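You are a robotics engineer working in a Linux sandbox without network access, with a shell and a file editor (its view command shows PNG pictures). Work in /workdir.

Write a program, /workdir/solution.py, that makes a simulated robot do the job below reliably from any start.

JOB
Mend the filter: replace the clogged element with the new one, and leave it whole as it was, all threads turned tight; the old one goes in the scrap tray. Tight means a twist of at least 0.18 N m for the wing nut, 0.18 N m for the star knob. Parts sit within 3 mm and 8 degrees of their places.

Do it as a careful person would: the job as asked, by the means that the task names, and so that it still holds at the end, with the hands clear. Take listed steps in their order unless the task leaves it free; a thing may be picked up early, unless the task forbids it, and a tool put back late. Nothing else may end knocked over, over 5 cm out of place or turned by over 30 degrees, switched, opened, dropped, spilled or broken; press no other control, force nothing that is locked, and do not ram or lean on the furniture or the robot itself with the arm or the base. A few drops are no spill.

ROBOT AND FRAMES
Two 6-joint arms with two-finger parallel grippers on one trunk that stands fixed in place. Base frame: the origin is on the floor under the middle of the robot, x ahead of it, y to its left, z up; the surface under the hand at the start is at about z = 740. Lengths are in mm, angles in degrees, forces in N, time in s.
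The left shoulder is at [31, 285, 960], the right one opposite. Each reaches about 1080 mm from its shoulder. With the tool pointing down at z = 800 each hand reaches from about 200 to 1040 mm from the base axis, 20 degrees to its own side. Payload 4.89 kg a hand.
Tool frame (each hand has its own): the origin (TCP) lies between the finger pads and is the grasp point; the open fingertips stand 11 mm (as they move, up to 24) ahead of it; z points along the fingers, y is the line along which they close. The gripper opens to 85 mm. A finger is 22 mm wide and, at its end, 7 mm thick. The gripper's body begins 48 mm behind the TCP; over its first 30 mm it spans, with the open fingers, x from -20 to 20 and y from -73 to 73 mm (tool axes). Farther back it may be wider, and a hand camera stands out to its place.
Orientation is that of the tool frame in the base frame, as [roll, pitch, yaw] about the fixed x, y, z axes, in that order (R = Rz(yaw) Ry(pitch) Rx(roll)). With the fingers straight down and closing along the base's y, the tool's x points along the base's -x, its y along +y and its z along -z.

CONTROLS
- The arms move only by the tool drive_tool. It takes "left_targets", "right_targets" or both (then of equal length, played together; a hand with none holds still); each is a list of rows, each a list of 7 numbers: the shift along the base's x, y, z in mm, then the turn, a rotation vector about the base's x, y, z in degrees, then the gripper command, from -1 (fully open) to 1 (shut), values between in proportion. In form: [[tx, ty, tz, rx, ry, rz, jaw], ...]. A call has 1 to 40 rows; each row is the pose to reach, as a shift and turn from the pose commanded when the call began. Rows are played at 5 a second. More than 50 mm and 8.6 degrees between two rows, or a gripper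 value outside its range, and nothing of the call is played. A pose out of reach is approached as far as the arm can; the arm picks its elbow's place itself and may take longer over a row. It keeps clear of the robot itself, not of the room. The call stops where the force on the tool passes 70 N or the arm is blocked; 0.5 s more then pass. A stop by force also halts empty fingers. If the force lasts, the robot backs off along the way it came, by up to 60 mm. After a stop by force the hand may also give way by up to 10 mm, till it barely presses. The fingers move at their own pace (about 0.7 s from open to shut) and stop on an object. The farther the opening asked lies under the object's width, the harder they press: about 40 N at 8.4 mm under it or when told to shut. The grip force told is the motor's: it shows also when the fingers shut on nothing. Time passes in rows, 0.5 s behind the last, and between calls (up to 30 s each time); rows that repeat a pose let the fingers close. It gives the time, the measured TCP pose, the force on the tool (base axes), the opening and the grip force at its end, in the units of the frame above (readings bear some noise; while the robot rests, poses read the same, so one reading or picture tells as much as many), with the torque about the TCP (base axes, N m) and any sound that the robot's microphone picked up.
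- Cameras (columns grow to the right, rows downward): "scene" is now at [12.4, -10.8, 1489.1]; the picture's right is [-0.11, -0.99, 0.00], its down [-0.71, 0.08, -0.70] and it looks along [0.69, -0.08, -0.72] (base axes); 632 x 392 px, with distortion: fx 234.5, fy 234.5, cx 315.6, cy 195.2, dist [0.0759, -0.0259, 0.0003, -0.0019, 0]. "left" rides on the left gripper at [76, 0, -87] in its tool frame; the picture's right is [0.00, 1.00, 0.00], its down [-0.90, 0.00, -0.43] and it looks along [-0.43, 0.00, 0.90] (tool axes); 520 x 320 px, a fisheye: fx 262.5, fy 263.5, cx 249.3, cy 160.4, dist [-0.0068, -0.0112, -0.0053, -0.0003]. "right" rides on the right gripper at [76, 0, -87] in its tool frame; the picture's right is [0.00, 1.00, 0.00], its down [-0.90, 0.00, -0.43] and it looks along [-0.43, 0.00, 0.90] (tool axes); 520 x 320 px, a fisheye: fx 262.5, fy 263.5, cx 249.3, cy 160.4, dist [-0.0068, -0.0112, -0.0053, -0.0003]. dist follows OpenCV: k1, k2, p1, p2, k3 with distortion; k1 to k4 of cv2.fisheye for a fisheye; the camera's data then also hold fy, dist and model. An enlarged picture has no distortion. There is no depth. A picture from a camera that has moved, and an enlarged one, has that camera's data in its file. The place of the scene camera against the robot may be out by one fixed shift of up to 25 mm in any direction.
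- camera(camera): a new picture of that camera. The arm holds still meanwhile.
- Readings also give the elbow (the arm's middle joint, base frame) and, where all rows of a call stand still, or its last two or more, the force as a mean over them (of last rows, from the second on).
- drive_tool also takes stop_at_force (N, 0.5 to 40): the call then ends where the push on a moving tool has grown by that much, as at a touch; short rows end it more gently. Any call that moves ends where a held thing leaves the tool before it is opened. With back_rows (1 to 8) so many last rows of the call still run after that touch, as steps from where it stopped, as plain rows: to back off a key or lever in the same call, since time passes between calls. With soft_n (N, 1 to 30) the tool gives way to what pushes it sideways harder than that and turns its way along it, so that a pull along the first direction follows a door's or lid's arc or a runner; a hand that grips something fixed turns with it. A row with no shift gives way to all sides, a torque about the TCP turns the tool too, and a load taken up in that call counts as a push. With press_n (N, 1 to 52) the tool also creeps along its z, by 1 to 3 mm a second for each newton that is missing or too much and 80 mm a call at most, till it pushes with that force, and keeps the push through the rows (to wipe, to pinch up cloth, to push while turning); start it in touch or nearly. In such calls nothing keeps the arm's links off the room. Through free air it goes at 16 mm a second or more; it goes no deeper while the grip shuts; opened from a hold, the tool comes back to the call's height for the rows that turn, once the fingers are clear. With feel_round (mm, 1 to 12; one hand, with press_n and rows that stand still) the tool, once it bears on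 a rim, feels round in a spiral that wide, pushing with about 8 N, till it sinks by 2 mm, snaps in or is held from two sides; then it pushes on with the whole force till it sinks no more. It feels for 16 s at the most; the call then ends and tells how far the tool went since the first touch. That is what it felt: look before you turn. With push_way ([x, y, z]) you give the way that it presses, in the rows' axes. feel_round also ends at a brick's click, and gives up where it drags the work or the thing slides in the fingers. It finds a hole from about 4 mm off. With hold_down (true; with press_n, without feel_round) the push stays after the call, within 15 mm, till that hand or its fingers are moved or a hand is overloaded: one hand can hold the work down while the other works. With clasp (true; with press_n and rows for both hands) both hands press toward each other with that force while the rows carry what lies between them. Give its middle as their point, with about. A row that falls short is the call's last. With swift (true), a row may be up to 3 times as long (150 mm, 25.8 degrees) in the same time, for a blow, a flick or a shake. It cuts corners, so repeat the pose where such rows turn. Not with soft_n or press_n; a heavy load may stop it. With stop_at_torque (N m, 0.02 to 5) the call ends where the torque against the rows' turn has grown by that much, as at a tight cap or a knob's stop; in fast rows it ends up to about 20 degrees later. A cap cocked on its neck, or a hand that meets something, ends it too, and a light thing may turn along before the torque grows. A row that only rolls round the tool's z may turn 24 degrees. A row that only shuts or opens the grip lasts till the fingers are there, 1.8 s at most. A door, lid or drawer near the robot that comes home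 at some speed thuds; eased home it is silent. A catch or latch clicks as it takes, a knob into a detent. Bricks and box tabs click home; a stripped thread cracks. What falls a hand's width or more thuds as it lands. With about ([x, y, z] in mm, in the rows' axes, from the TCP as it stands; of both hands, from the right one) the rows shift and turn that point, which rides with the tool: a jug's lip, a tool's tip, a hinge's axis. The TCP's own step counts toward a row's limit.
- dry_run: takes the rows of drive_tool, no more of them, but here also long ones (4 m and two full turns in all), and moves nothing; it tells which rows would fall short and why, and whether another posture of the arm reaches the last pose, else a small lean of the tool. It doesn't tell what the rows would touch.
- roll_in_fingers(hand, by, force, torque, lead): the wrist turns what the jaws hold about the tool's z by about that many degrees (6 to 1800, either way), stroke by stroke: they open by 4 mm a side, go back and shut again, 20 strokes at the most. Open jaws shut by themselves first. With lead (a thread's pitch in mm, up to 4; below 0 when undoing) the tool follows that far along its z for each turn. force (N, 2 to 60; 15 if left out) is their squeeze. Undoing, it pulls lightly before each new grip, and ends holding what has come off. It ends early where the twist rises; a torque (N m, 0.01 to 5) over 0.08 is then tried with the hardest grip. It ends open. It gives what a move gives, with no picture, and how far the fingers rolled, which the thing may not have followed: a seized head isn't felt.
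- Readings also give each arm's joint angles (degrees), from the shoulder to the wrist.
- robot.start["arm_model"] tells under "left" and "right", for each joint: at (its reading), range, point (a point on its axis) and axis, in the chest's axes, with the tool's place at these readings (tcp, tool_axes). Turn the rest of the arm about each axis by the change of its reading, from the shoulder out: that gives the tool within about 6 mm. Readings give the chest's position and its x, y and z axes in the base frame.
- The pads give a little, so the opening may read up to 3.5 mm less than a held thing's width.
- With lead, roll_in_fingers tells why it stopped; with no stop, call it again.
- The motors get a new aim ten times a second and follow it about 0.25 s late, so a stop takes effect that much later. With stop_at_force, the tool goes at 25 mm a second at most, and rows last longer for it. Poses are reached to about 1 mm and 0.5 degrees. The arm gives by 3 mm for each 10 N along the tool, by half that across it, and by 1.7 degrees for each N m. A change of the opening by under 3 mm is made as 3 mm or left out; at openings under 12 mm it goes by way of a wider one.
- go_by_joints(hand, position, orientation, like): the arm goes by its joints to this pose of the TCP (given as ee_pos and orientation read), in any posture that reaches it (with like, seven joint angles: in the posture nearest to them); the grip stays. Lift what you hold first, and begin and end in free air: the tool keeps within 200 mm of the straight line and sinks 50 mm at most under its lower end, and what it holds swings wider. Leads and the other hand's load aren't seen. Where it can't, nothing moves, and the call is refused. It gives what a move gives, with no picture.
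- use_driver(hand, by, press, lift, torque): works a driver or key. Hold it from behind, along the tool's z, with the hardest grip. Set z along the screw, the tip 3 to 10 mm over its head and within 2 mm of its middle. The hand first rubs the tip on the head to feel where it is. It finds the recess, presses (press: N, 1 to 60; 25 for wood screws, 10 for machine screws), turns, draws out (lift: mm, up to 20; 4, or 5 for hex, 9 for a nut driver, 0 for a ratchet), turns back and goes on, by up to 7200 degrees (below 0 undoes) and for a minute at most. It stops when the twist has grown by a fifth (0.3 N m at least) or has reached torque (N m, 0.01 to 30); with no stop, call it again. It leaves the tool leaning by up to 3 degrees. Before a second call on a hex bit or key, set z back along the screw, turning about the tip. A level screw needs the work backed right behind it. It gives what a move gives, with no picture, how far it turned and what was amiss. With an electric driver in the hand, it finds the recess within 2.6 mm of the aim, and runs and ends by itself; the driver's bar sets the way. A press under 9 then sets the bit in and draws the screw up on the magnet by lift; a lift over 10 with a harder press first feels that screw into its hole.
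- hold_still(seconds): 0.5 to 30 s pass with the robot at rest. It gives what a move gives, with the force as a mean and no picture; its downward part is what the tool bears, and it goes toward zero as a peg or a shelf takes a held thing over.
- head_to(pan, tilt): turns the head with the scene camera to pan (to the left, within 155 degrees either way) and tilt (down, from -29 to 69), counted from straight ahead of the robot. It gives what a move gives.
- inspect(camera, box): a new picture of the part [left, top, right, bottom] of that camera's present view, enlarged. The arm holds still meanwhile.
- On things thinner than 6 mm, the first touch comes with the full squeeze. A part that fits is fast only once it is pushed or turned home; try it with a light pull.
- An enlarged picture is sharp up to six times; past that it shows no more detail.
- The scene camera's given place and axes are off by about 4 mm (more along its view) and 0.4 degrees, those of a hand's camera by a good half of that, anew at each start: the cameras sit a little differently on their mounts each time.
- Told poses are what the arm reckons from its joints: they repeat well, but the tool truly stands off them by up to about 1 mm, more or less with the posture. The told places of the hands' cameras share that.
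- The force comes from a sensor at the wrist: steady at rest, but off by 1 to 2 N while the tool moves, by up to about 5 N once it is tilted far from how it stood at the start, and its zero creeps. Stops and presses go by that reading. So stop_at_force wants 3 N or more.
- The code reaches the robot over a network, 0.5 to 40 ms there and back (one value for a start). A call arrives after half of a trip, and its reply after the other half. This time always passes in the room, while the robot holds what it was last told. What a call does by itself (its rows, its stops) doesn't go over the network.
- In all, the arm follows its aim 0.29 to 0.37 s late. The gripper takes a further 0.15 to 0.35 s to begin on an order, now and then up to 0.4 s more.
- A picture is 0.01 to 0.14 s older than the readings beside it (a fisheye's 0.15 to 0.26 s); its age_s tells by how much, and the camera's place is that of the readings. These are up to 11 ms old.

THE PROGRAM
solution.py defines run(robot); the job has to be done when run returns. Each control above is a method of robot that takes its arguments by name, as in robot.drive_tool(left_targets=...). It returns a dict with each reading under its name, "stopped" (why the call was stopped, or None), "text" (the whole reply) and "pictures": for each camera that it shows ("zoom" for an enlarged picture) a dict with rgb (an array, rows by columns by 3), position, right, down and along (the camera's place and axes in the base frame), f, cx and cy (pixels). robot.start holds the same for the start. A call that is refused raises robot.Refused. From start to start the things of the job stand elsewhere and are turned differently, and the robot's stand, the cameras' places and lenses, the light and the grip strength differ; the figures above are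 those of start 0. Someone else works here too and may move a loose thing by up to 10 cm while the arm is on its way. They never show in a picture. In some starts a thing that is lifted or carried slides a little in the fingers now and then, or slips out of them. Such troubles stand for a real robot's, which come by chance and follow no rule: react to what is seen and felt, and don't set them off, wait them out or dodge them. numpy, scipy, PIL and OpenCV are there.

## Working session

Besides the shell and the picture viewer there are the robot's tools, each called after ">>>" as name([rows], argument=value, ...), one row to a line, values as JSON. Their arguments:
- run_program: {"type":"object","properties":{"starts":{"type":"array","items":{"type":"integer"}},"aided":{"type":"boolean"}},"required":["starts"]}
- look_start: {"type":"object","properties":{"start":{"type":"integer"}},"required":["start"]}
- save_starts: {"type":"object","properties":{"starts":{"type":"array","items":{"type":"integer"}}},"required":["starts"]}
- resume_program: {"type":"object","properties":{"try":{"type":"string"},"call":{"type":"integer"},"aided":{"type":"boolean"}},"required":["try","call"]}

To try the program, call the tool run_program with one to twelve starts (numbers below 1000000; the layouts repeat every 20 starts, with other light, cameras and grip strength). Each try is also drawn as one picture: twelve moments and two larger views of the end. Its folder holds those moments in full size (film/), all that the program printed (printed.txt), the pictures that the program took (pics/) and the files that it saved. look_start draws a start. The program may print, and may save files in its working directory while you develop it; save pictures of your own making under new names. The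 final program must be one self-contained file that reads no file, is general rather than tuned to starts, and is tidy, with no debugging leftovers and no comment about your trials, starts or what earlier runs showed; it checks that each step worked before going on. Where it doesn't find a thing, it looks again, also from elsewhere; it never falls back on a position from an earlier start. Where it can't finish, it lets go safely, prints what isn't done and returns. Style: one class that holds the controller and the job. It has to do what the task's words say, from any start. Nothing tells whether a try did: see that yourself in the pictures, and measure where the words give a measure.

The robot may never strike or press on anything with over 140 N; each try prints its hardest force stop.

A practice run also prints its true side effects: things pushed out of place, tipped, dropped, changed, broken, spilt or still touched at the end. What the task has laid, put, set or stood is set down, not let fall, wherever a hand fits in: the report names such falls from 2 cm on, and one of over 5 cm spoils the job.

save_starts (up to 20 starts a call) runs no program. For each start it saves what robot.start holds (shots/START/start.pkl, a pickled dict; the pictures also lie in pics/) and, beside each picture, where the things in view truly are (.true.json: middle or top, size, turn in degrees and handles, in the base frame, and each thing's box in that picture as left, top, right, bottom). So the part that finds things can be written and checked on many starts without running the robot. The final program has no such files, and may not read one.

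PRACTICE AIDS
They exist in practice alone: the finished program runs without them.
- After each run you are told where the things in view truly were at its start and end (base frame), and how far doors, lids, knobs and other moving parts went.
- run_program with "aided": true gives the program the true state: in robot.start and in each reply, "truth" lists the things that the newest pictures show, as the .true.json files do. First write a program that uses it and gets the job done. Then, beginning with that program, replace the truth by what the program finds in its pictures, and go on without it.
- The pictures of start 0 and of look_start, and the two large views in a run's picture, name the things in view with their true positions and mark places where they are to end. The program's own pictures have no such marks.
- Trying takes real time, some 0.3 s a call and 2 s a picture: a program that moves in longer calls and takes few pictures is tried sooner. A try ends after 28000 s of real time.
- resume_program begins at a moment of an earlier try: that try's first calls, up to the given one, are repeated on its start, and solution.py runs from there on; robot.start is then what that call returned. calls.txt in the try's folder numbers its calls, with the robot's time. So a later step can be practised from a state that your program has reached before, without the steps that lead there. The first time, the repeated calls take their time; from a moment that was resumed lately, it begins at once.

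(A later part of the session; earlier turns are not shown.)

View /workdir/pics/all_scene0.png

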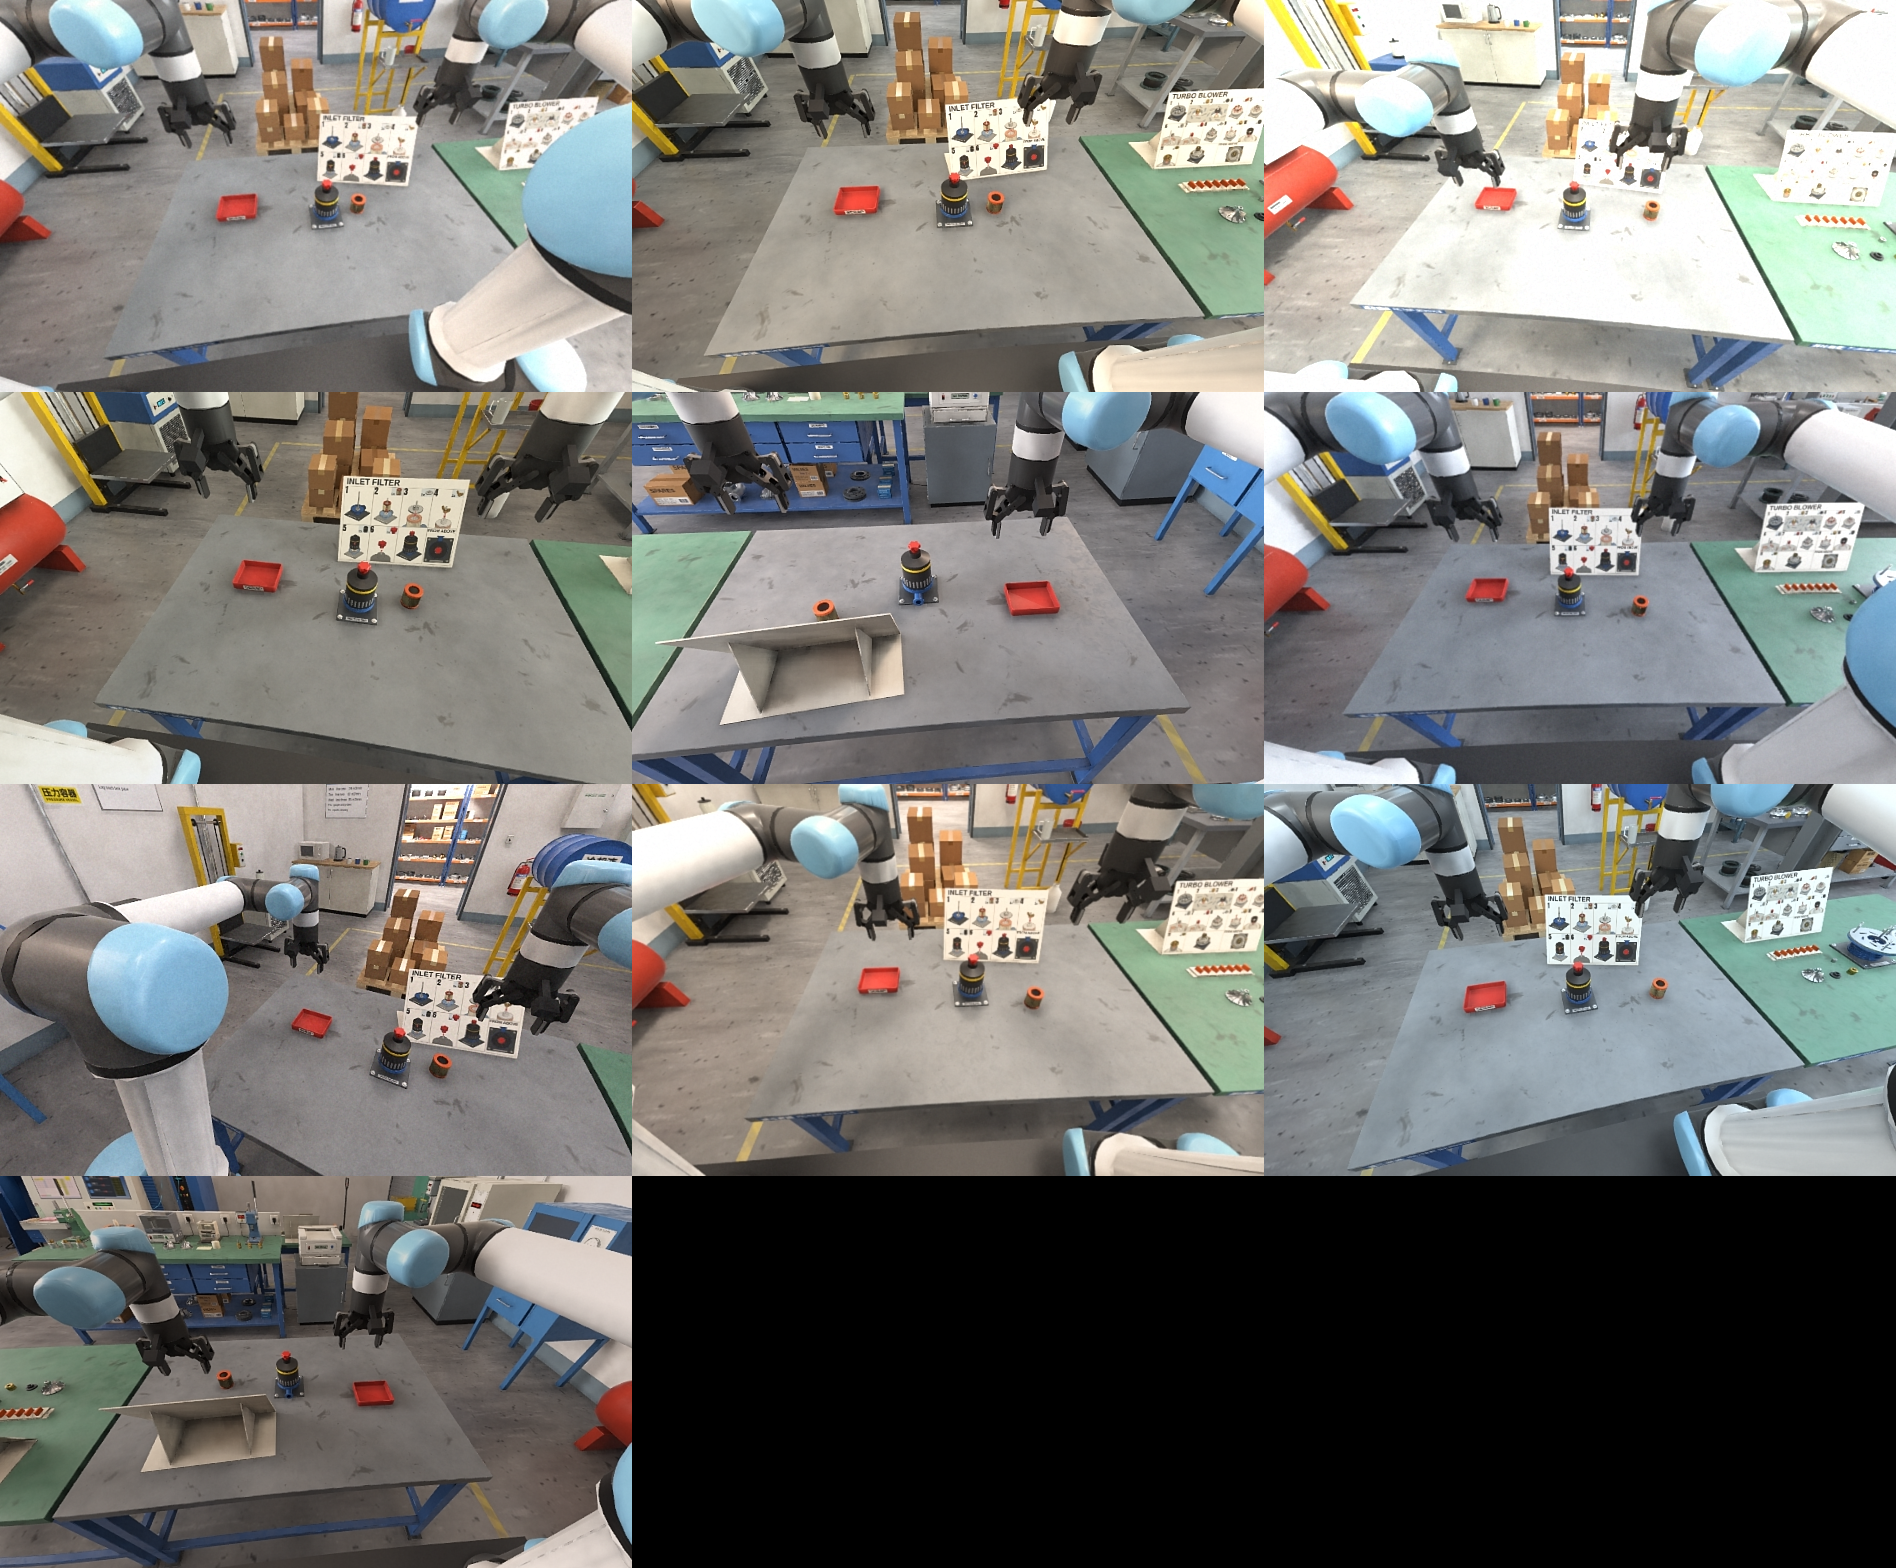

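View /workdir/pics/all_scene1.png

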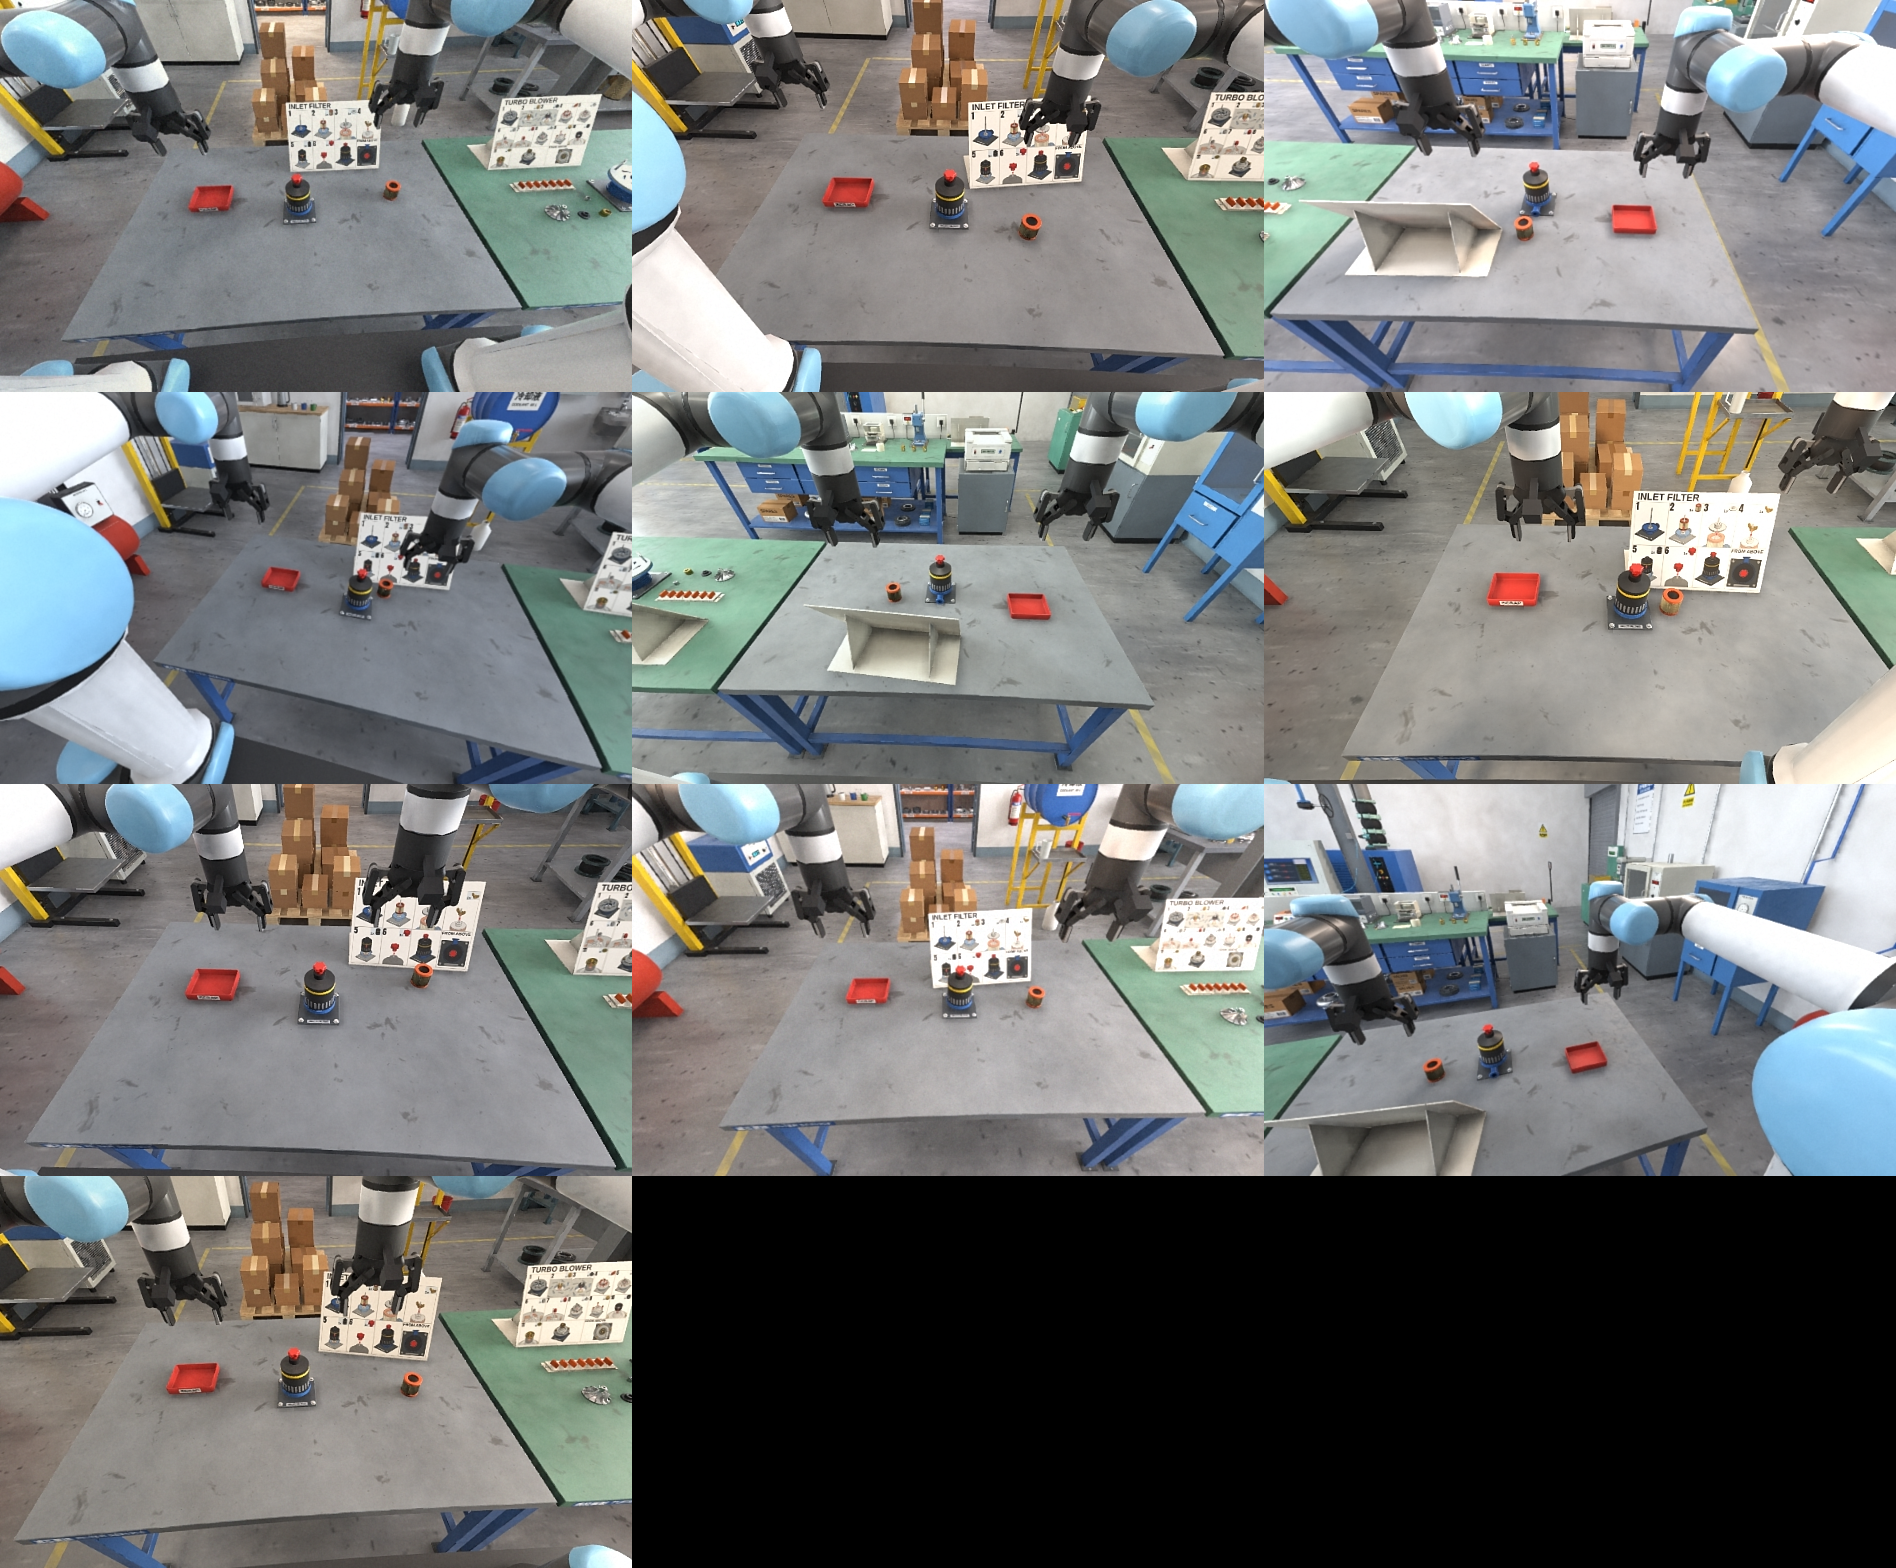

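```bash
cd /workdir; cat > solution.py <<'E'
import numpy as np
def run(robot):
    s=robot.start
    print(s['truth'])
    r=robot.inspect(camera='scene',box=[315,105,425,195])
    print(r['text']); print({k:v for k,v in r['pictures']['zoom'].items() if k!='rgb'}, r['pictures']['zoom']['rgb'].shape)
    r=robot.inspect(camera='right',box=[165,175,375,315])
    print(r['text']); print({k:v for k,v in r['pictures']['zoom'].items() if k!='rgb'}, r['pictures']['zoom']['rgb'].shape)
    r=robot.inspect(camera='right',box=[300,70,440,170])
    r=robot.inspect(camera='scene',box=[300,170,380,235])
    r=robot.drive_tool(right_targets=[[0,0,-10,0,0,0,-1]])
    print(r['text']); print(r.keys(), r['pictures'].keys())
    r=robot.camera(camera='right')
    print(r['text']); print(r.keys(), r['pictures'].keys())
    r=robot.dry_run(right_targets=[[0,200,-10,0,0,0,-1]])
    print(r)
E
```

```text
(no output)
```

>>> run_program(starts=[0], aided=true)

```text
start 0: the program ran to its end; ended at 1 s after 7 calls; force stops 0; side effects: none; picture: runs/002_start0/film.png
truly, at the start (base frame, mm): new element middle [643.0, -268.0, 772.0], turned 146.0 degrees; filter hood middle [620.0, -130.0, 843.0], turned -90.0 degrees; star knob middle [620.0, -130.0, 919.0], turned -90.0 degrees; scrap top [700.0, 230.0, 744.0], turned -90.0 degrees
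truly, at the end (base frame, mm): new element middle [643.0, -268.0, 772.0], turned 146.0 degrees; filter hood middle [620.0, -130.0, 843.0], turned -90.0 degrees; star knob middle [620.0, -130.0, 919.0], turned -90.0 degrees; scrap top [700.0, 230.0, 744.0], turned -90.0 degrees
array([  12.4,  -10.8, 1489.1]), 'right': array([-0.1089, -0.9941,  0.    ]), 'down': array([-0.7123,  0.0781, -0.6975]), 'along': array([ 0.6933, -0.076 , -0.7166]), 'f': 1025.5, 'cx': 81.1, 'cy': 390.4, 'age_s': 0.103} (389, 632, 3)
2.00 times; it has an f, cx and cy of its own
{'position': array([ 495. , -415.5, 1259.3]), 'right': array([-1.9e-03,  1.0e+00,  6.0e-04]), 'down': array([0.9031, 0.0015, 0.4294]), 'along': array([ 0.4294,  0.0013, -0.9031]), 'f': 526.1, 'cx': 201.0, 'cy': 49.8, 'age_s': 0.217} (520, 520, 3)
time_s: 1.0
left_ee_pos: [530.8, 179.9, 1178.5]
left_orientation: [180.0, 0.0, -180.0]
left_force: [0.0, -0.1, 0.3]
left_wrist_torque: [0.01, -0.02, 0.0]
left_width: 85.2
left_grasp_force: 0.1
left_joint angles: [12.3, 2.8, 0.0, 81.9, 84.7, 90.0, 12.3]
left_elbow: [79.1, 409.1, 1383.8]
right_ee_pos: [569.4, -416.5, 1163.3]
right_orientation: [180.0, 0.0, -180.0]
right_force: [-0.3, 0.1, 0.7]
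right_wrist_torque: [0.0, -0.03, 0.0]
right_width: 85.2
right_grasp_force: 0.1
right_joint angles: [-14.9, 0.0, 0.0, 87.0, 87.0, 90.0, -14.9]
right_elbow: [62.0, -413.1, 1384.9]
right joints allow a turn about the tool's z of: [190.0, -160.0]
chest position: [0.0, 0.1, 959.8]
chest axes: [[1.0, 0.0, 0.0], [0.0, 1.0, 0.0], [0.0, 0.0, 1.0]]
head pan, tilt: [-6.3, 45.8]
dict_keys(['stopped', 'text', 'time_s', 'left_ee_pos', 'left_orientation', 'left_force', 'left_wrist_torque', 'left_width', 'left_grasp_force', 'left_joint angles', 'left_elbow', 'right_ee_pos', 'right_orientation', 'right_force', 'right_wrist_torque', 'right_width', 'right_grasp_force', 'right_joint angles', 'right_elbow', "right joints allow a turn about the tool's z of", 'chest position', 'chest axes', 'head pan, tilt', 'truth', 'pictures']) dict_keys([])
taken
dict_keys(['stopped', 'text', 'taken', 'truth', 'pictures']) dict_keys(['right'])
{'stopped': None, 'text': 'every row is in reach', 'every row is in reach': '', 'truth': [{'name': 'new element', 'centre': [643.0, -268.0, 772.0], 'size': [58.0, 58.0, 64.0], 'yaw': 146.0, 'tilt': 0, 'foot_top_z': [740.0, 804.0]}, {'name': 'filter hood', 'centre': [620.0, -130.0, 843.0], 'size': [90.0, 90.0, 126.0], 'yaw': -90.0, 'tilt': 0, 'foot_top_z': [780.0, 906.0], 'handles': [[620.0, -130.0, 898.0]]}, {'name': 'star knob', 'centre': [620.0, -130.0, 919.0], 'size': [36.0, 33.0, 26.0], 'yaw': -90.0, 'tilt': 0, 'foot_top_z': [906.0, 932.0]}, {'name': 'scrap', 'top': [700.0, 230.0, 744.0], 'size': [142.0, 112.0], 'yaw': -90.0}], 'pictures': {}}
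```

```bash
cd /workdir; ls -R runs/002_start0; cat runs/002_start0/printed.txt | head -8; cat runs/002_start0/calls.txt
```

```text
runs/002_start0:
calls.txt
film
film.png
pics
printed.txt
solution.py

runs/002_start0/film:
00_0s.png
01_0s.png
02_0s.png
03_0s.png
04_0s.png
05_0s.png
06_1s.png
07_1s.png
08_1s.png
09_1s.png
10_1s.png
11_1s.png

runs/002_start0/pics:
000_left.json
000_left.png
000_right.json
000_right.png
000_scene.json
000_scene.png
001_zoom.json
001_zoom.png
002_zoom.json
002_zoom.png
003_zoom.json
003_zoom.png
004_zoom.json
004_zoom.png
006_right.json
006_right.png
[{'name': 'new element', 'centre': [643.0, -268.0, 772.0], 'size': [58.0, 58.0, 64.0], 'yaw': 146.0, 'tilt': 0, 'foot_top_z': [740.0, 804.0]}, {'name': 'filter hood', 'centre': [620.0, -130.0, 843.0], 'size': [90.0, 90.0, 126.0], 'yaw': -90.0, 'tilt': 0, 'foot_top_z': [780.0, 906.0], 'handles': [[620.0, -130.0, 898.0]]}, {'name': 'star knob', 'centre': [620.0, -130.0, 919.0], 'size': [36.0, 33.0, 26.0], 'yaw': -90.0, 'tilt': 0, 'foot_top_z': [906.0, 932.0]}, {'name': 'scrap', 'top': [700.0, 230.0, 744.0], 'size': [142.0, 112.0], 'yaw': -90.0}]
4.37 times; it has an f, cx and cy of its own
{'position': array([  12.4,  -10.8, 1489.1]), 'right': array([-0.1089, -0.9941,  0.    ]), 'down': array([-0.7123,  0.0781, -0.6975]), 'along': array([ 0.6933, -0.076 , -0.7166]), 'f': 1025.5, 'cx': 81.1, 'cy': 390.4, 'age_s': 0.103} (389, 632, 3)
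2.00 times; it has an f, cx and cy of its own
{'position': array([ 495. , -415.5, 1259.3]), 'right': array([-1.9e-03,  1.0e+00,  6.0e-04]), 'down': array([0.9031, 0.0015, 0.4294]), 'along': array([ 0.4294,  0.0013, -0.9031]), 'f': 526.1, 'cx': 201.0, 'cy': 49.8, 'age_s': 0.217} (520, 520, 3)
time_s: 1.0
left_ee_pos: [530.8, 179.9, 1178.5]
left_orientation: [180.0, 0.0, -180.0]
1 0.1 s inspect
2 0.1 s inspect
3 0.1 s inspect
4 0.2 s inspect
5 1.0 s drive_tool
6 1.1 s camera
7 1.1 s dry_run
```

View /workdir/runs/002_start0/pics/001_zoom.png

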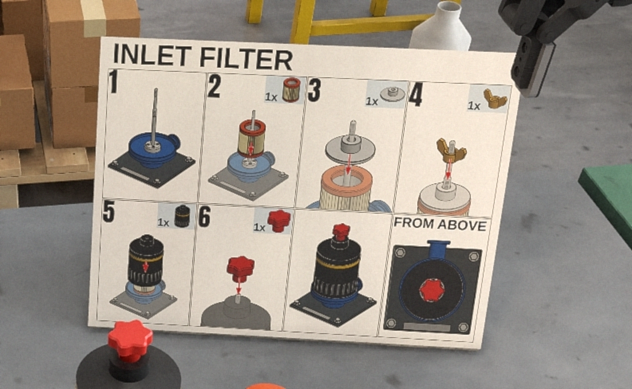

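View /workdir/runs/002_start0/pics/002_zoom.png

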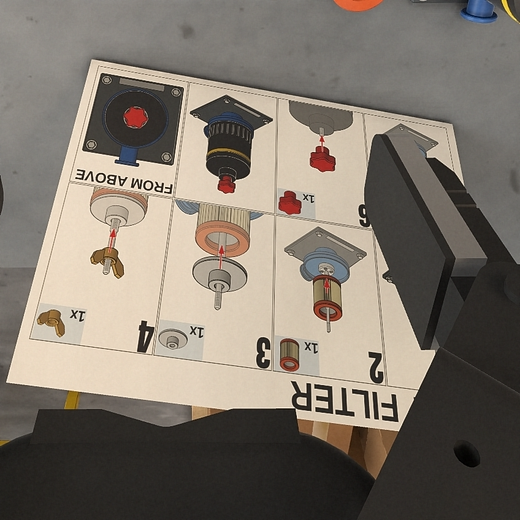

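View /workdir/runs/002_start0/pics/003_zoom.png

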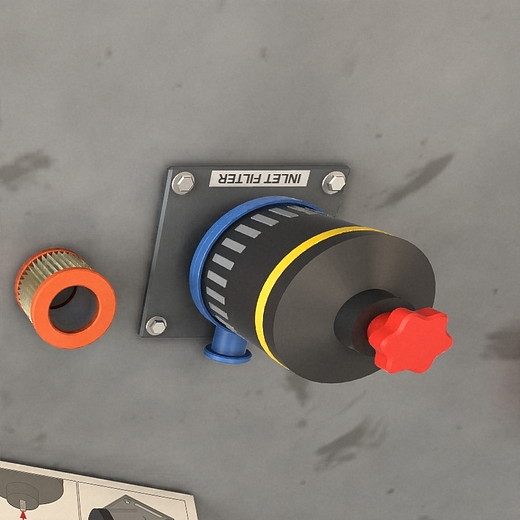

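View /workdir/runs/002_start0/pics/004_zoom.png

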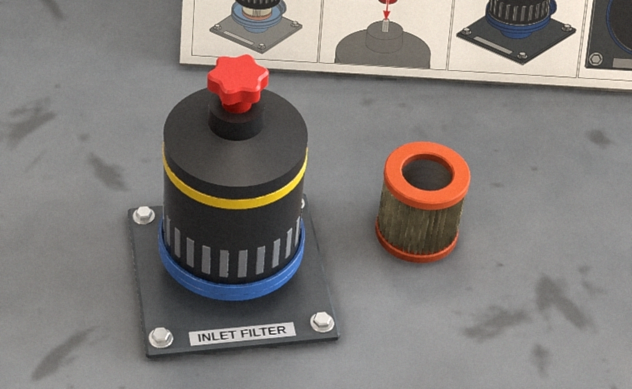

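View /workdir/runs/002_start0/film.png

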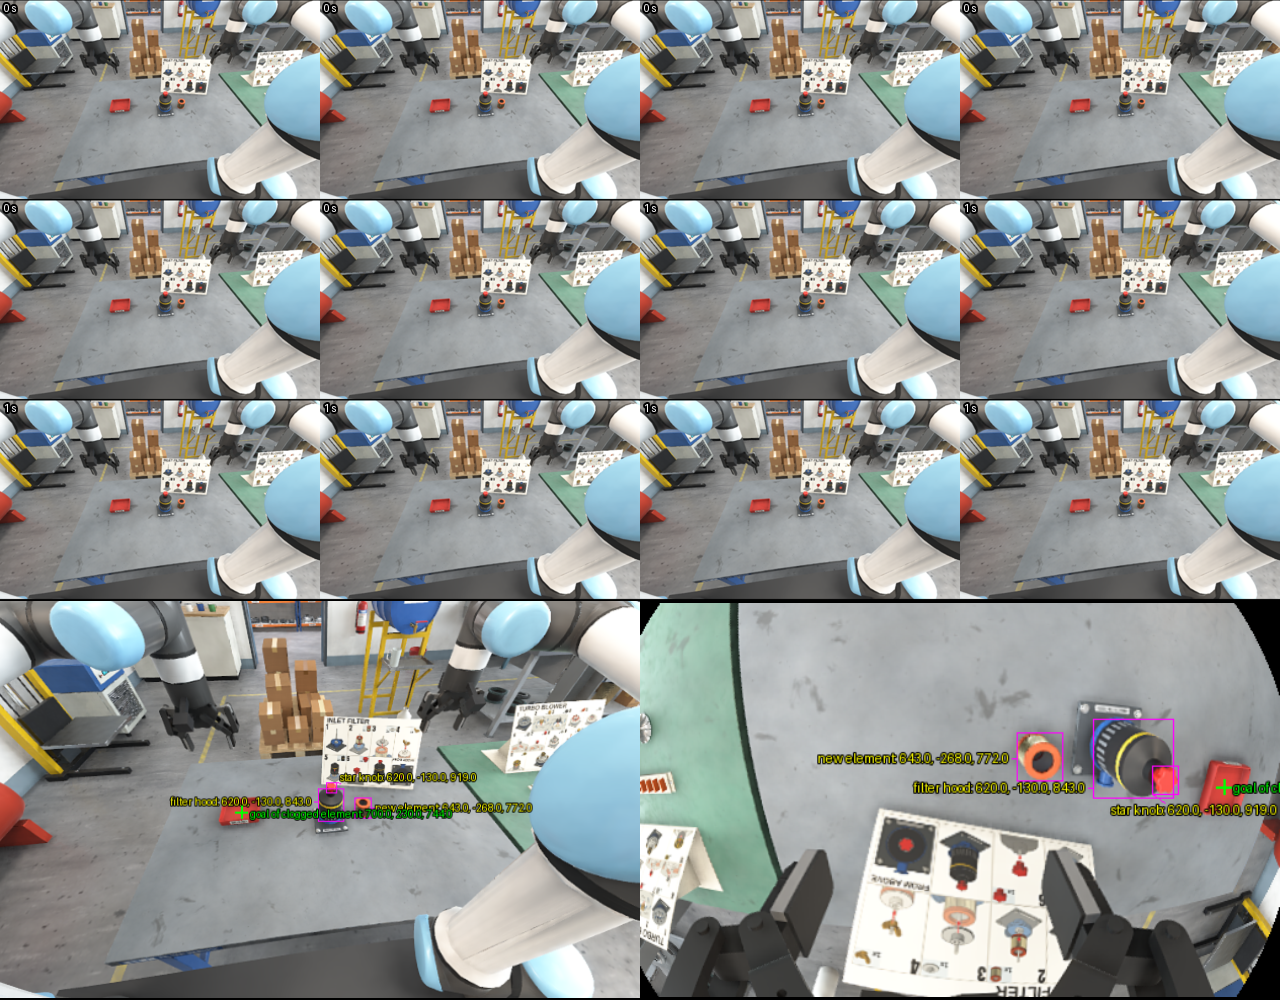

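```bash
mkdir -p /workdir/dev; cd /workdir; cat > dev/base.py <<'E'
import numpy as np, cv2, math
from scipy.spatial.transform import Rotation as Rot
np.set_printoptions(precision=2,suppress=True,linewidth=160)
def down(yaw):
    return Rot.from_euler('z',yaw,degrees=True).as_matrix()@np.diag([-1.,1,-1])
def jaw(w): return float(np.clip(1-2*w/85.,-1,1))
class B:
    def __init__(s,robot):
        s.r=robot; s.st=dict(robot.start); s.j={'left':-1,'right':-1}
        if 'left_ee_pos' not in s.st: s.up(robot.hold_still(seconds=0.5))
        for h in s.j:
            s.j[h]=1 if s.st[h+'_grasp_force']>5 else jaw(s.st[h+'_width'])
    def up(s,r):
        s.st.update(r); return r
    def pos(s,h): return np.array(s.st[h+'_ee_pos'],float)
    def R(s,h): return Rot.from_euler('xyz',s.st[h+'_orientation'],degrees=True).as_matrix()
    def show(s,h,tag=''):
        t=s.st
        extra=[l for l in t['text'].split('\n') if not l.startswith(('left_','right_','chest','head pan','time_s'))]
        print(tag,'t',t['time_s'],t[h+'_ee_pos'],t[h+'_orientation'],'F',t[h+'_force'],'T',t[h+'_wrist_torque'],'w',t[h+'_width'],'g',t[h+'_grasp_force'],'stop',t['stopped'],extra)
    def go(s,h,p=None,R=None,w=None,step=40,hold=0,**k):
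        p=s.pos(h) if p is None else np.array(p,float)
        d=p-s.pos(h)
        rv=np.zeros(3) if R is None else Rot.from_matrix(R@s.R(h).T).as_rotvec(degrees=True)
        if w is not None: s.j[h]=jaw(w)
        n=max(1,int(math.ceil(max(np.linalg.norm(d)/step,np.linalg.norm(rv)/8))))
        rows=[[*(d*i/n),*(rv*i/n),s.j[h]] for i in range(1,n+1)]
        rows+= [rows[-1]]*hold
        rows=[[float(x) for x in r] for r in rows]
        return s.up(s.r.drive_tool(**{h+'_targets':rows},**k))
    def rel(s,h,d,**k): return s.go(h,s.pos(h)+d,**k)
    def grip(s,h,w):
        s.j[h]=jaw(w)
        return s.up(s.r.drive_tool(**{h+'_targets':[[0,0,0,0,0,0,s.j[h]]]*2}))
    def cam(s,c): return s.up(s.r.camera(camera=c))['pictures'][c]
    def zoom(s,c,box): return s.up(s.r.inspect(camera=c,box=[int(b) for b in box]))['pictures']['zoom']
    def truth(s):
        for t in s.st.get('truth',[]): print('   ',{k:v for k,v in t.items() if k!='box'})
    def zoom_at(s,c,p,half):
        pic=s.cam(c); u=proj(pic,p)
        H,W=pic['rgb'].shape[:2]
        return s.zoom(c,[max(0,u[0]-half),max(0,u[1]-half),min(W,u[0]+half),min(H,u[1]+half)])
def proj(pic,p):
    d=np.array(p,float)-pic['position']
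    x,y,z=d@pic['right'],d@pic['down'],d@pic['along']
    m=pic.get('model')
    if m=='fisheye':
        r=np.hypot(x,y); th=np.arctan2(r,z); k=pic['dist']
        td=th*(1+k[0]*th**2+k[1]*th**4+k[2]*th**6+k[3]*th**8)
        a,b=x/np.maximum(r,1e-9)*td,y/np.maximum(r,1e-9)*td
    else:
        a,b=x/z,y/z
        if m=='radial':
            k=pic['dist']; r2=a*a+b*b; g=1+k[0]*r2+k[1]*r2**2+k[4]*r2**3
            a,b=a*g+2*k[2]*a*b+k[3]*(r2+2*a*a),b*g+k[2]*(r2+2*b*b)+2*k[3]*a*b
    return np.stack([pic['f']*a+pic['cx'],pic.get('fy',pic['f'])*b+pic['cy']],-1)
E
cat > dev/e1.py <<'E'
def run(robot):
    b=B(robot); h='right'
    for box in ([318,120,372,156],[365,120,419,156],[318,150,372,186],[360,150,414,186]): b.zoom('scene',box)
    F=np.array([620,-130,0.])
    b.go(h,F+[0,0,1050],down(0)); b.show(h)
    b.zoom_at(h,F+[0,0,919],60)
    b.go(h,F+[0,0,970],down(0),w=55); b.show(h)
    b.zoom_at(h,F+[0,0,919],60)
    b.go(h,F+[0,0,931],down(0),step=15); b.show(h)
    b.cam(h)
    b.grip(h,0); b.show(h,'grip')
    b.cam(h)
    b.up(robot.roll_in_fingers(hand=h,by=-1800,force=30,lead=-1.25,torque=1.0)); b.show(h,'roll')
    b.cam(h); b.truth()
    b.zoom_at('scene',F+[0,0,900],30)
E
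cat dev/base.py dev/e1.py > solution.py
```

```text
(no output)
```

>>> run_program(starts=[0], aided=true)

```text
start 0: the program ran to its end; ended at 79 s after 18 calls; force stops 0; side effects: none; picture: runs/003_start0/film.png
truly, at the start (base frame, mm): new element middle [643.0, -268.0, 772.0], turned 146.0 degrees; filter hood middle [620.0, -130.0, 843.0], turned -90.0 degrees; star knob middle [620.0, -130.0, 919.0], turned -90.0 degrees; scrap top [700.0, 230.0, 744.0], turned -90.0 degrees
truly, at the end (base frame, mm): new element middle [643.0, -268.0, 772.0], turned 146.0 degrees; filter hood middle [620.0, -130.0, 843.0], turned -90.0 degrees; star knob middle [620.0, -130.0, 921.0], turned 80.0 degrees; scrap top [700.0, 230.0, 744.0], turned -90.0 degrees; leaflet middle [887.0, -346.0, 873.0], turned -102.0 degrees; scrap tray middle [700.0, 230.0, 755.0], turned -90.0 degrees
 t 3.3 [619.7, -130.6, 1050.1] [180.0, 0.0, -180.0] F [0.4, -0.1, 0.0] T [0.01, 0.05, 0.0] w 85.2 g 0.1 stop None ["right joints allow a turn about the tool's z of: [160.0, -190.0]"]
 t 5.5 [620.4, -129.8, 970.5] [180.0, 0.0, -180.0] F [-0.4, 0.6, 0.8] T [-0.07, -0.05, -0.01] w 55.2 g 0.0 stop None ["right joints allow a turn about the tool's z of: [160.0, -190.0]"]
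 t 6.8 [620.0, -129.6, 930.2] [180.0, -0.1, -180.0] F [-0.5, 0.1, 0.8] T [-0.01, -0.07, 0.0] w 55.2 g 0.1 stop None ["right joints allow a turn about the tool's z of: [160.0, -190.0]"]
grip t 8.9 [619.9, -129.9, 930.6] [180.0, 0.0, -180.0] F [0.9, 2.2, 0.3] T [-0.4, -0.13, 0.11] w 35.6 g 39.2 stop None ["right joints allow a turn about the tool's z of: [160.0, -190.0]"]
roll t 79.2 [619.9, -129.8, 933.2] [-179.7, -0.3, -10.1] F [0.5, -0.2, 0.5] T [0.04, 0.07, 0.0] w 52.4 g 0.0 stop None ['fingers rolled: -890.0', 'strokes: 6']
    {'name': 'new element', 'centre': [643.0, -268.0, 772.0], 'size': [58.0, 58.0, 64.0], 'yaw': 146.0, 'tilt': 0, 'foot_top_z': [740.0, 804.0]}
    {'name': 'filter hood', 'centre': [620.0, -130.0, 843.0], 'size': [90.0, 90.0, 126.0], 'yaw': -90.0, 'tilt': 0, 'foot_top_z': [780.0, 906.0], 'handles': [[620.0, -130.0, 898.0]]}
    {'name': 'star knob', 'centre': [620.0, -130.0, 921.0], 'size': [36.0, 33.0, 26.0], 'yaw': 80.0, 'tilt': 0, 'foot_top_z': [908.0, 934.0]}
    {'name': 'scrap', 'top': [700.0, 230.0, 744.0], 'size': [142.0, 112.0], 'yaw': -90.0}
    {'name': 'leaflet', 'centre': [887.0, -346.0, 873.0], 'size': [420.0, 193.0, 265.0], 'yaw': -102.0, 'tilt': 0, 'foot_top_z': [740.0, 1005.0]}
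    {'name': 'scrap tray', 'centre': [700.0, 230.0, 755.0], 'size': [150.0, 120.0, 30.0], 'yaw': -90.0, 'tilt': 0, 'foot_top_z': [740.0, 770.0]}
```

```bash
cd /workdir; cat > dev/mont.py <<'E'
import sys,glob
from PIL import Image, ImageDraw
# usage: mont.py out cols cellw files...
out,cols,cw=sys.argv[1],int(sys.argv[2]),int(sys.argv[3]); fs=sys.argv[4:]
ims=[Image.open(f).convert('RGB') for f in fs]
ims=[i.resize((cw,int(i.height*cw/i.width)),Image.LANCZOS) for i in ims]
rows=[ims[i:i+cols] for i in range(0,len(ims),cols)]
H=sum(max(i.height for i in r) for r in rows)
W=Image.new('RGB',(cw*cols,H)); y=0; k=0; d=ImageDraw.Draw(W)
for r in rows:
    for j,i in enumerate(r):
        W.paste(i,(j*cw,y)); d.text((j*cw+3,y+3),fs[k].split('/')[-1],fill=(255,255,0)); k+=1
    y+=max(i.height for i in r)
W.save(out)
E
cd runs/003_start0/pics; ls *.png; python3 ../../../dev/mont.py /workdir/pics/m.png 2 632 00[1-4]_zoom.png;  python3 ../../../dev/mont.py /workdir/pics/m2.png 3 500 $(ls *.png | tail -n +8)
```

```text
000_left.png
000_right.png
000_scene.png
001_zoom.png
002_zoom.png
003_zoom.png
004_zoom.png
006_right.png
007_zoom.png
010_right.png
011_zoom.png
013_right.png
015_right.png
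018_right.png
019_scene.png
020_zoom.png
```

View /workdir/pics/m.png

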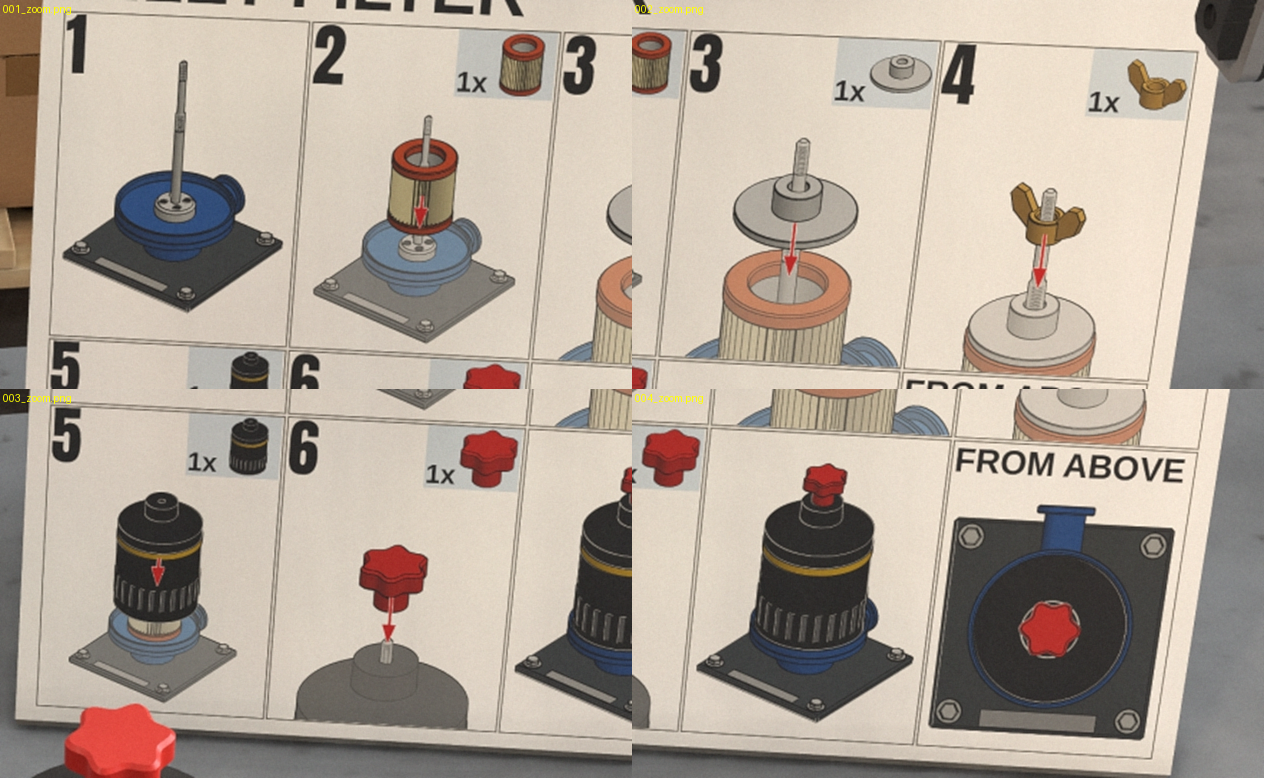

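View /workdir/pics/m2.png

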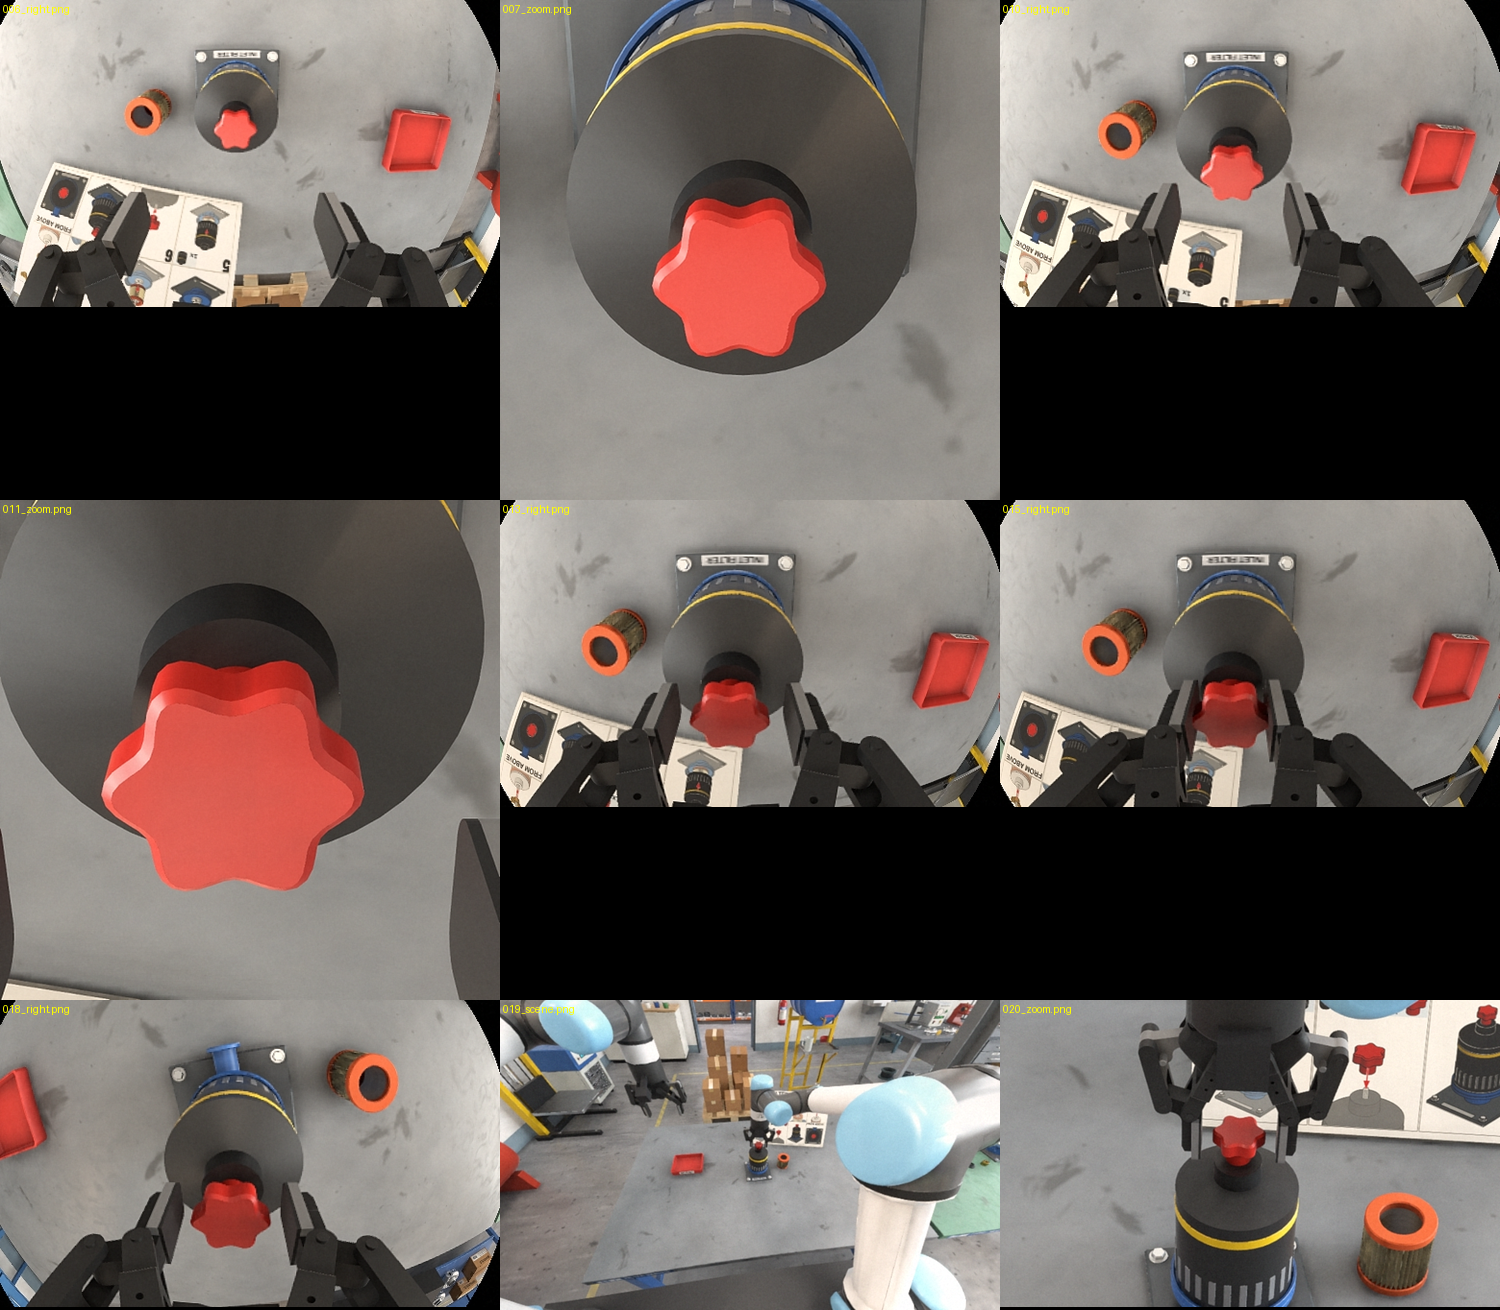

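```bash
cd /workdir; cat runs/003_start0/calls.txt; cat > dev/e1.py <<'E'
def run(robot):
    b=B(robot); h='right'
    F=np.array([620,-130,0.])
    for i in range(5):
        b.up(robot.roll_in_fingers(hand=h,by=-1800,force=20,lead=-1.0)); b.show(h,'roll')
        b.cam(h); print([t for t in b.st['truth'] if t['name']=='star knob'])
        if b.st[h+'_grasp_force']>3: break
    b.zoom_at('scene',F+[0,0,900],30)
E
cat dev/base.py dev/e1.py > solution.py
```

```text
1 0.1 s inspect
2 0.1 s inspect
3 0.1 s inspect
4 0.2 s inspect
5 3.3 s drive_tool
6 3.3 s camera
7 3.4 s inspect
8 5.5 s drive_tool
9 5.5 s camera
10 5.5 s inspect
11 6.8 s drive_tool
12 6.8 s camera
13 8.9 s drive_tool
14 8.9 s camera
15 79.2 s roll_in_fingers
16 79.2 s camera
17 79.2 s camera
18 79.3 s inspect
```

>>> resume_program(try="003_start0", call=15, aided=true)

```text
start 0: the program ran to its end; ended at 205 s after 6 calls; force stops 0; side effects: fl knob is still touched; picture: runs/004_start0/film.png
truly, at the start (base frame, mm): new element middle [643.0, -268.0, 772.0], turned 146.0 degrees; filter hood middle [620.0, -130.0, 843.0], turned -90.0 degrees; star knob middle [620.0, -130.0, 919.0], turned -90.0 degrees; scrap top [700.0, 230.0, 744.0], turned -90.0 degrees
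truly, at the end (base frame, mm): new element middle [643.0, -268.0, 772.0], turned 146.0 degrees; filter hood middle [620.0, -130.0, 843.0], turned -90.0 degrees; star knob middle [620.0, -130.0, 930.0], turned 79.0 degrees; scrap top [700.0, 230.0, 744.0], turned -90.0 degrees; leaflet middle [887.0, -346.0, 873.0], turned -102.0 degrees; scrap tray middle [700.0, 230.0, 755.0], turned -90.0 degrees
roll t 143.8 [619.3, -129.9, 935.7] [179.8, -0.1, -10.3] F [0.2, -0.2, 0.3] T [0.05, 0.02, 0.0] w 52.4 g 0.0 stop None ['fingers rolled: -720.0', 'strokes: 5']
[{'name': 'star knob', 'centre': [620.0, -130.0, 923.0], 'size': [36.0, 33.0, 26.0], 'yaw': 79.0, 'tilt': 0, 'foot_top_z': [910.0, 936.0]}]
roll t 204.7 [619.2, -129.5, 943.6] [-179.4, 0.1, -10.6] F [0.2, 0.1, -0.1] T [-0.02, 0.02, -0.01] w 35.6 g 40.1 stop it has come off its thread and is still held ['fingers rolled: -720.0', 'strokes: 5', 'stopped: it has come off its thread and is still held']
[{'name': 'star knob', 'centre': [620.0, -130.0, 930.0], 'size': [36.0, 33.0, 26.0], 'yaw': 79.0, 'tilt': 0, 'foot_top_z': [917.0, 943.0]}]
```

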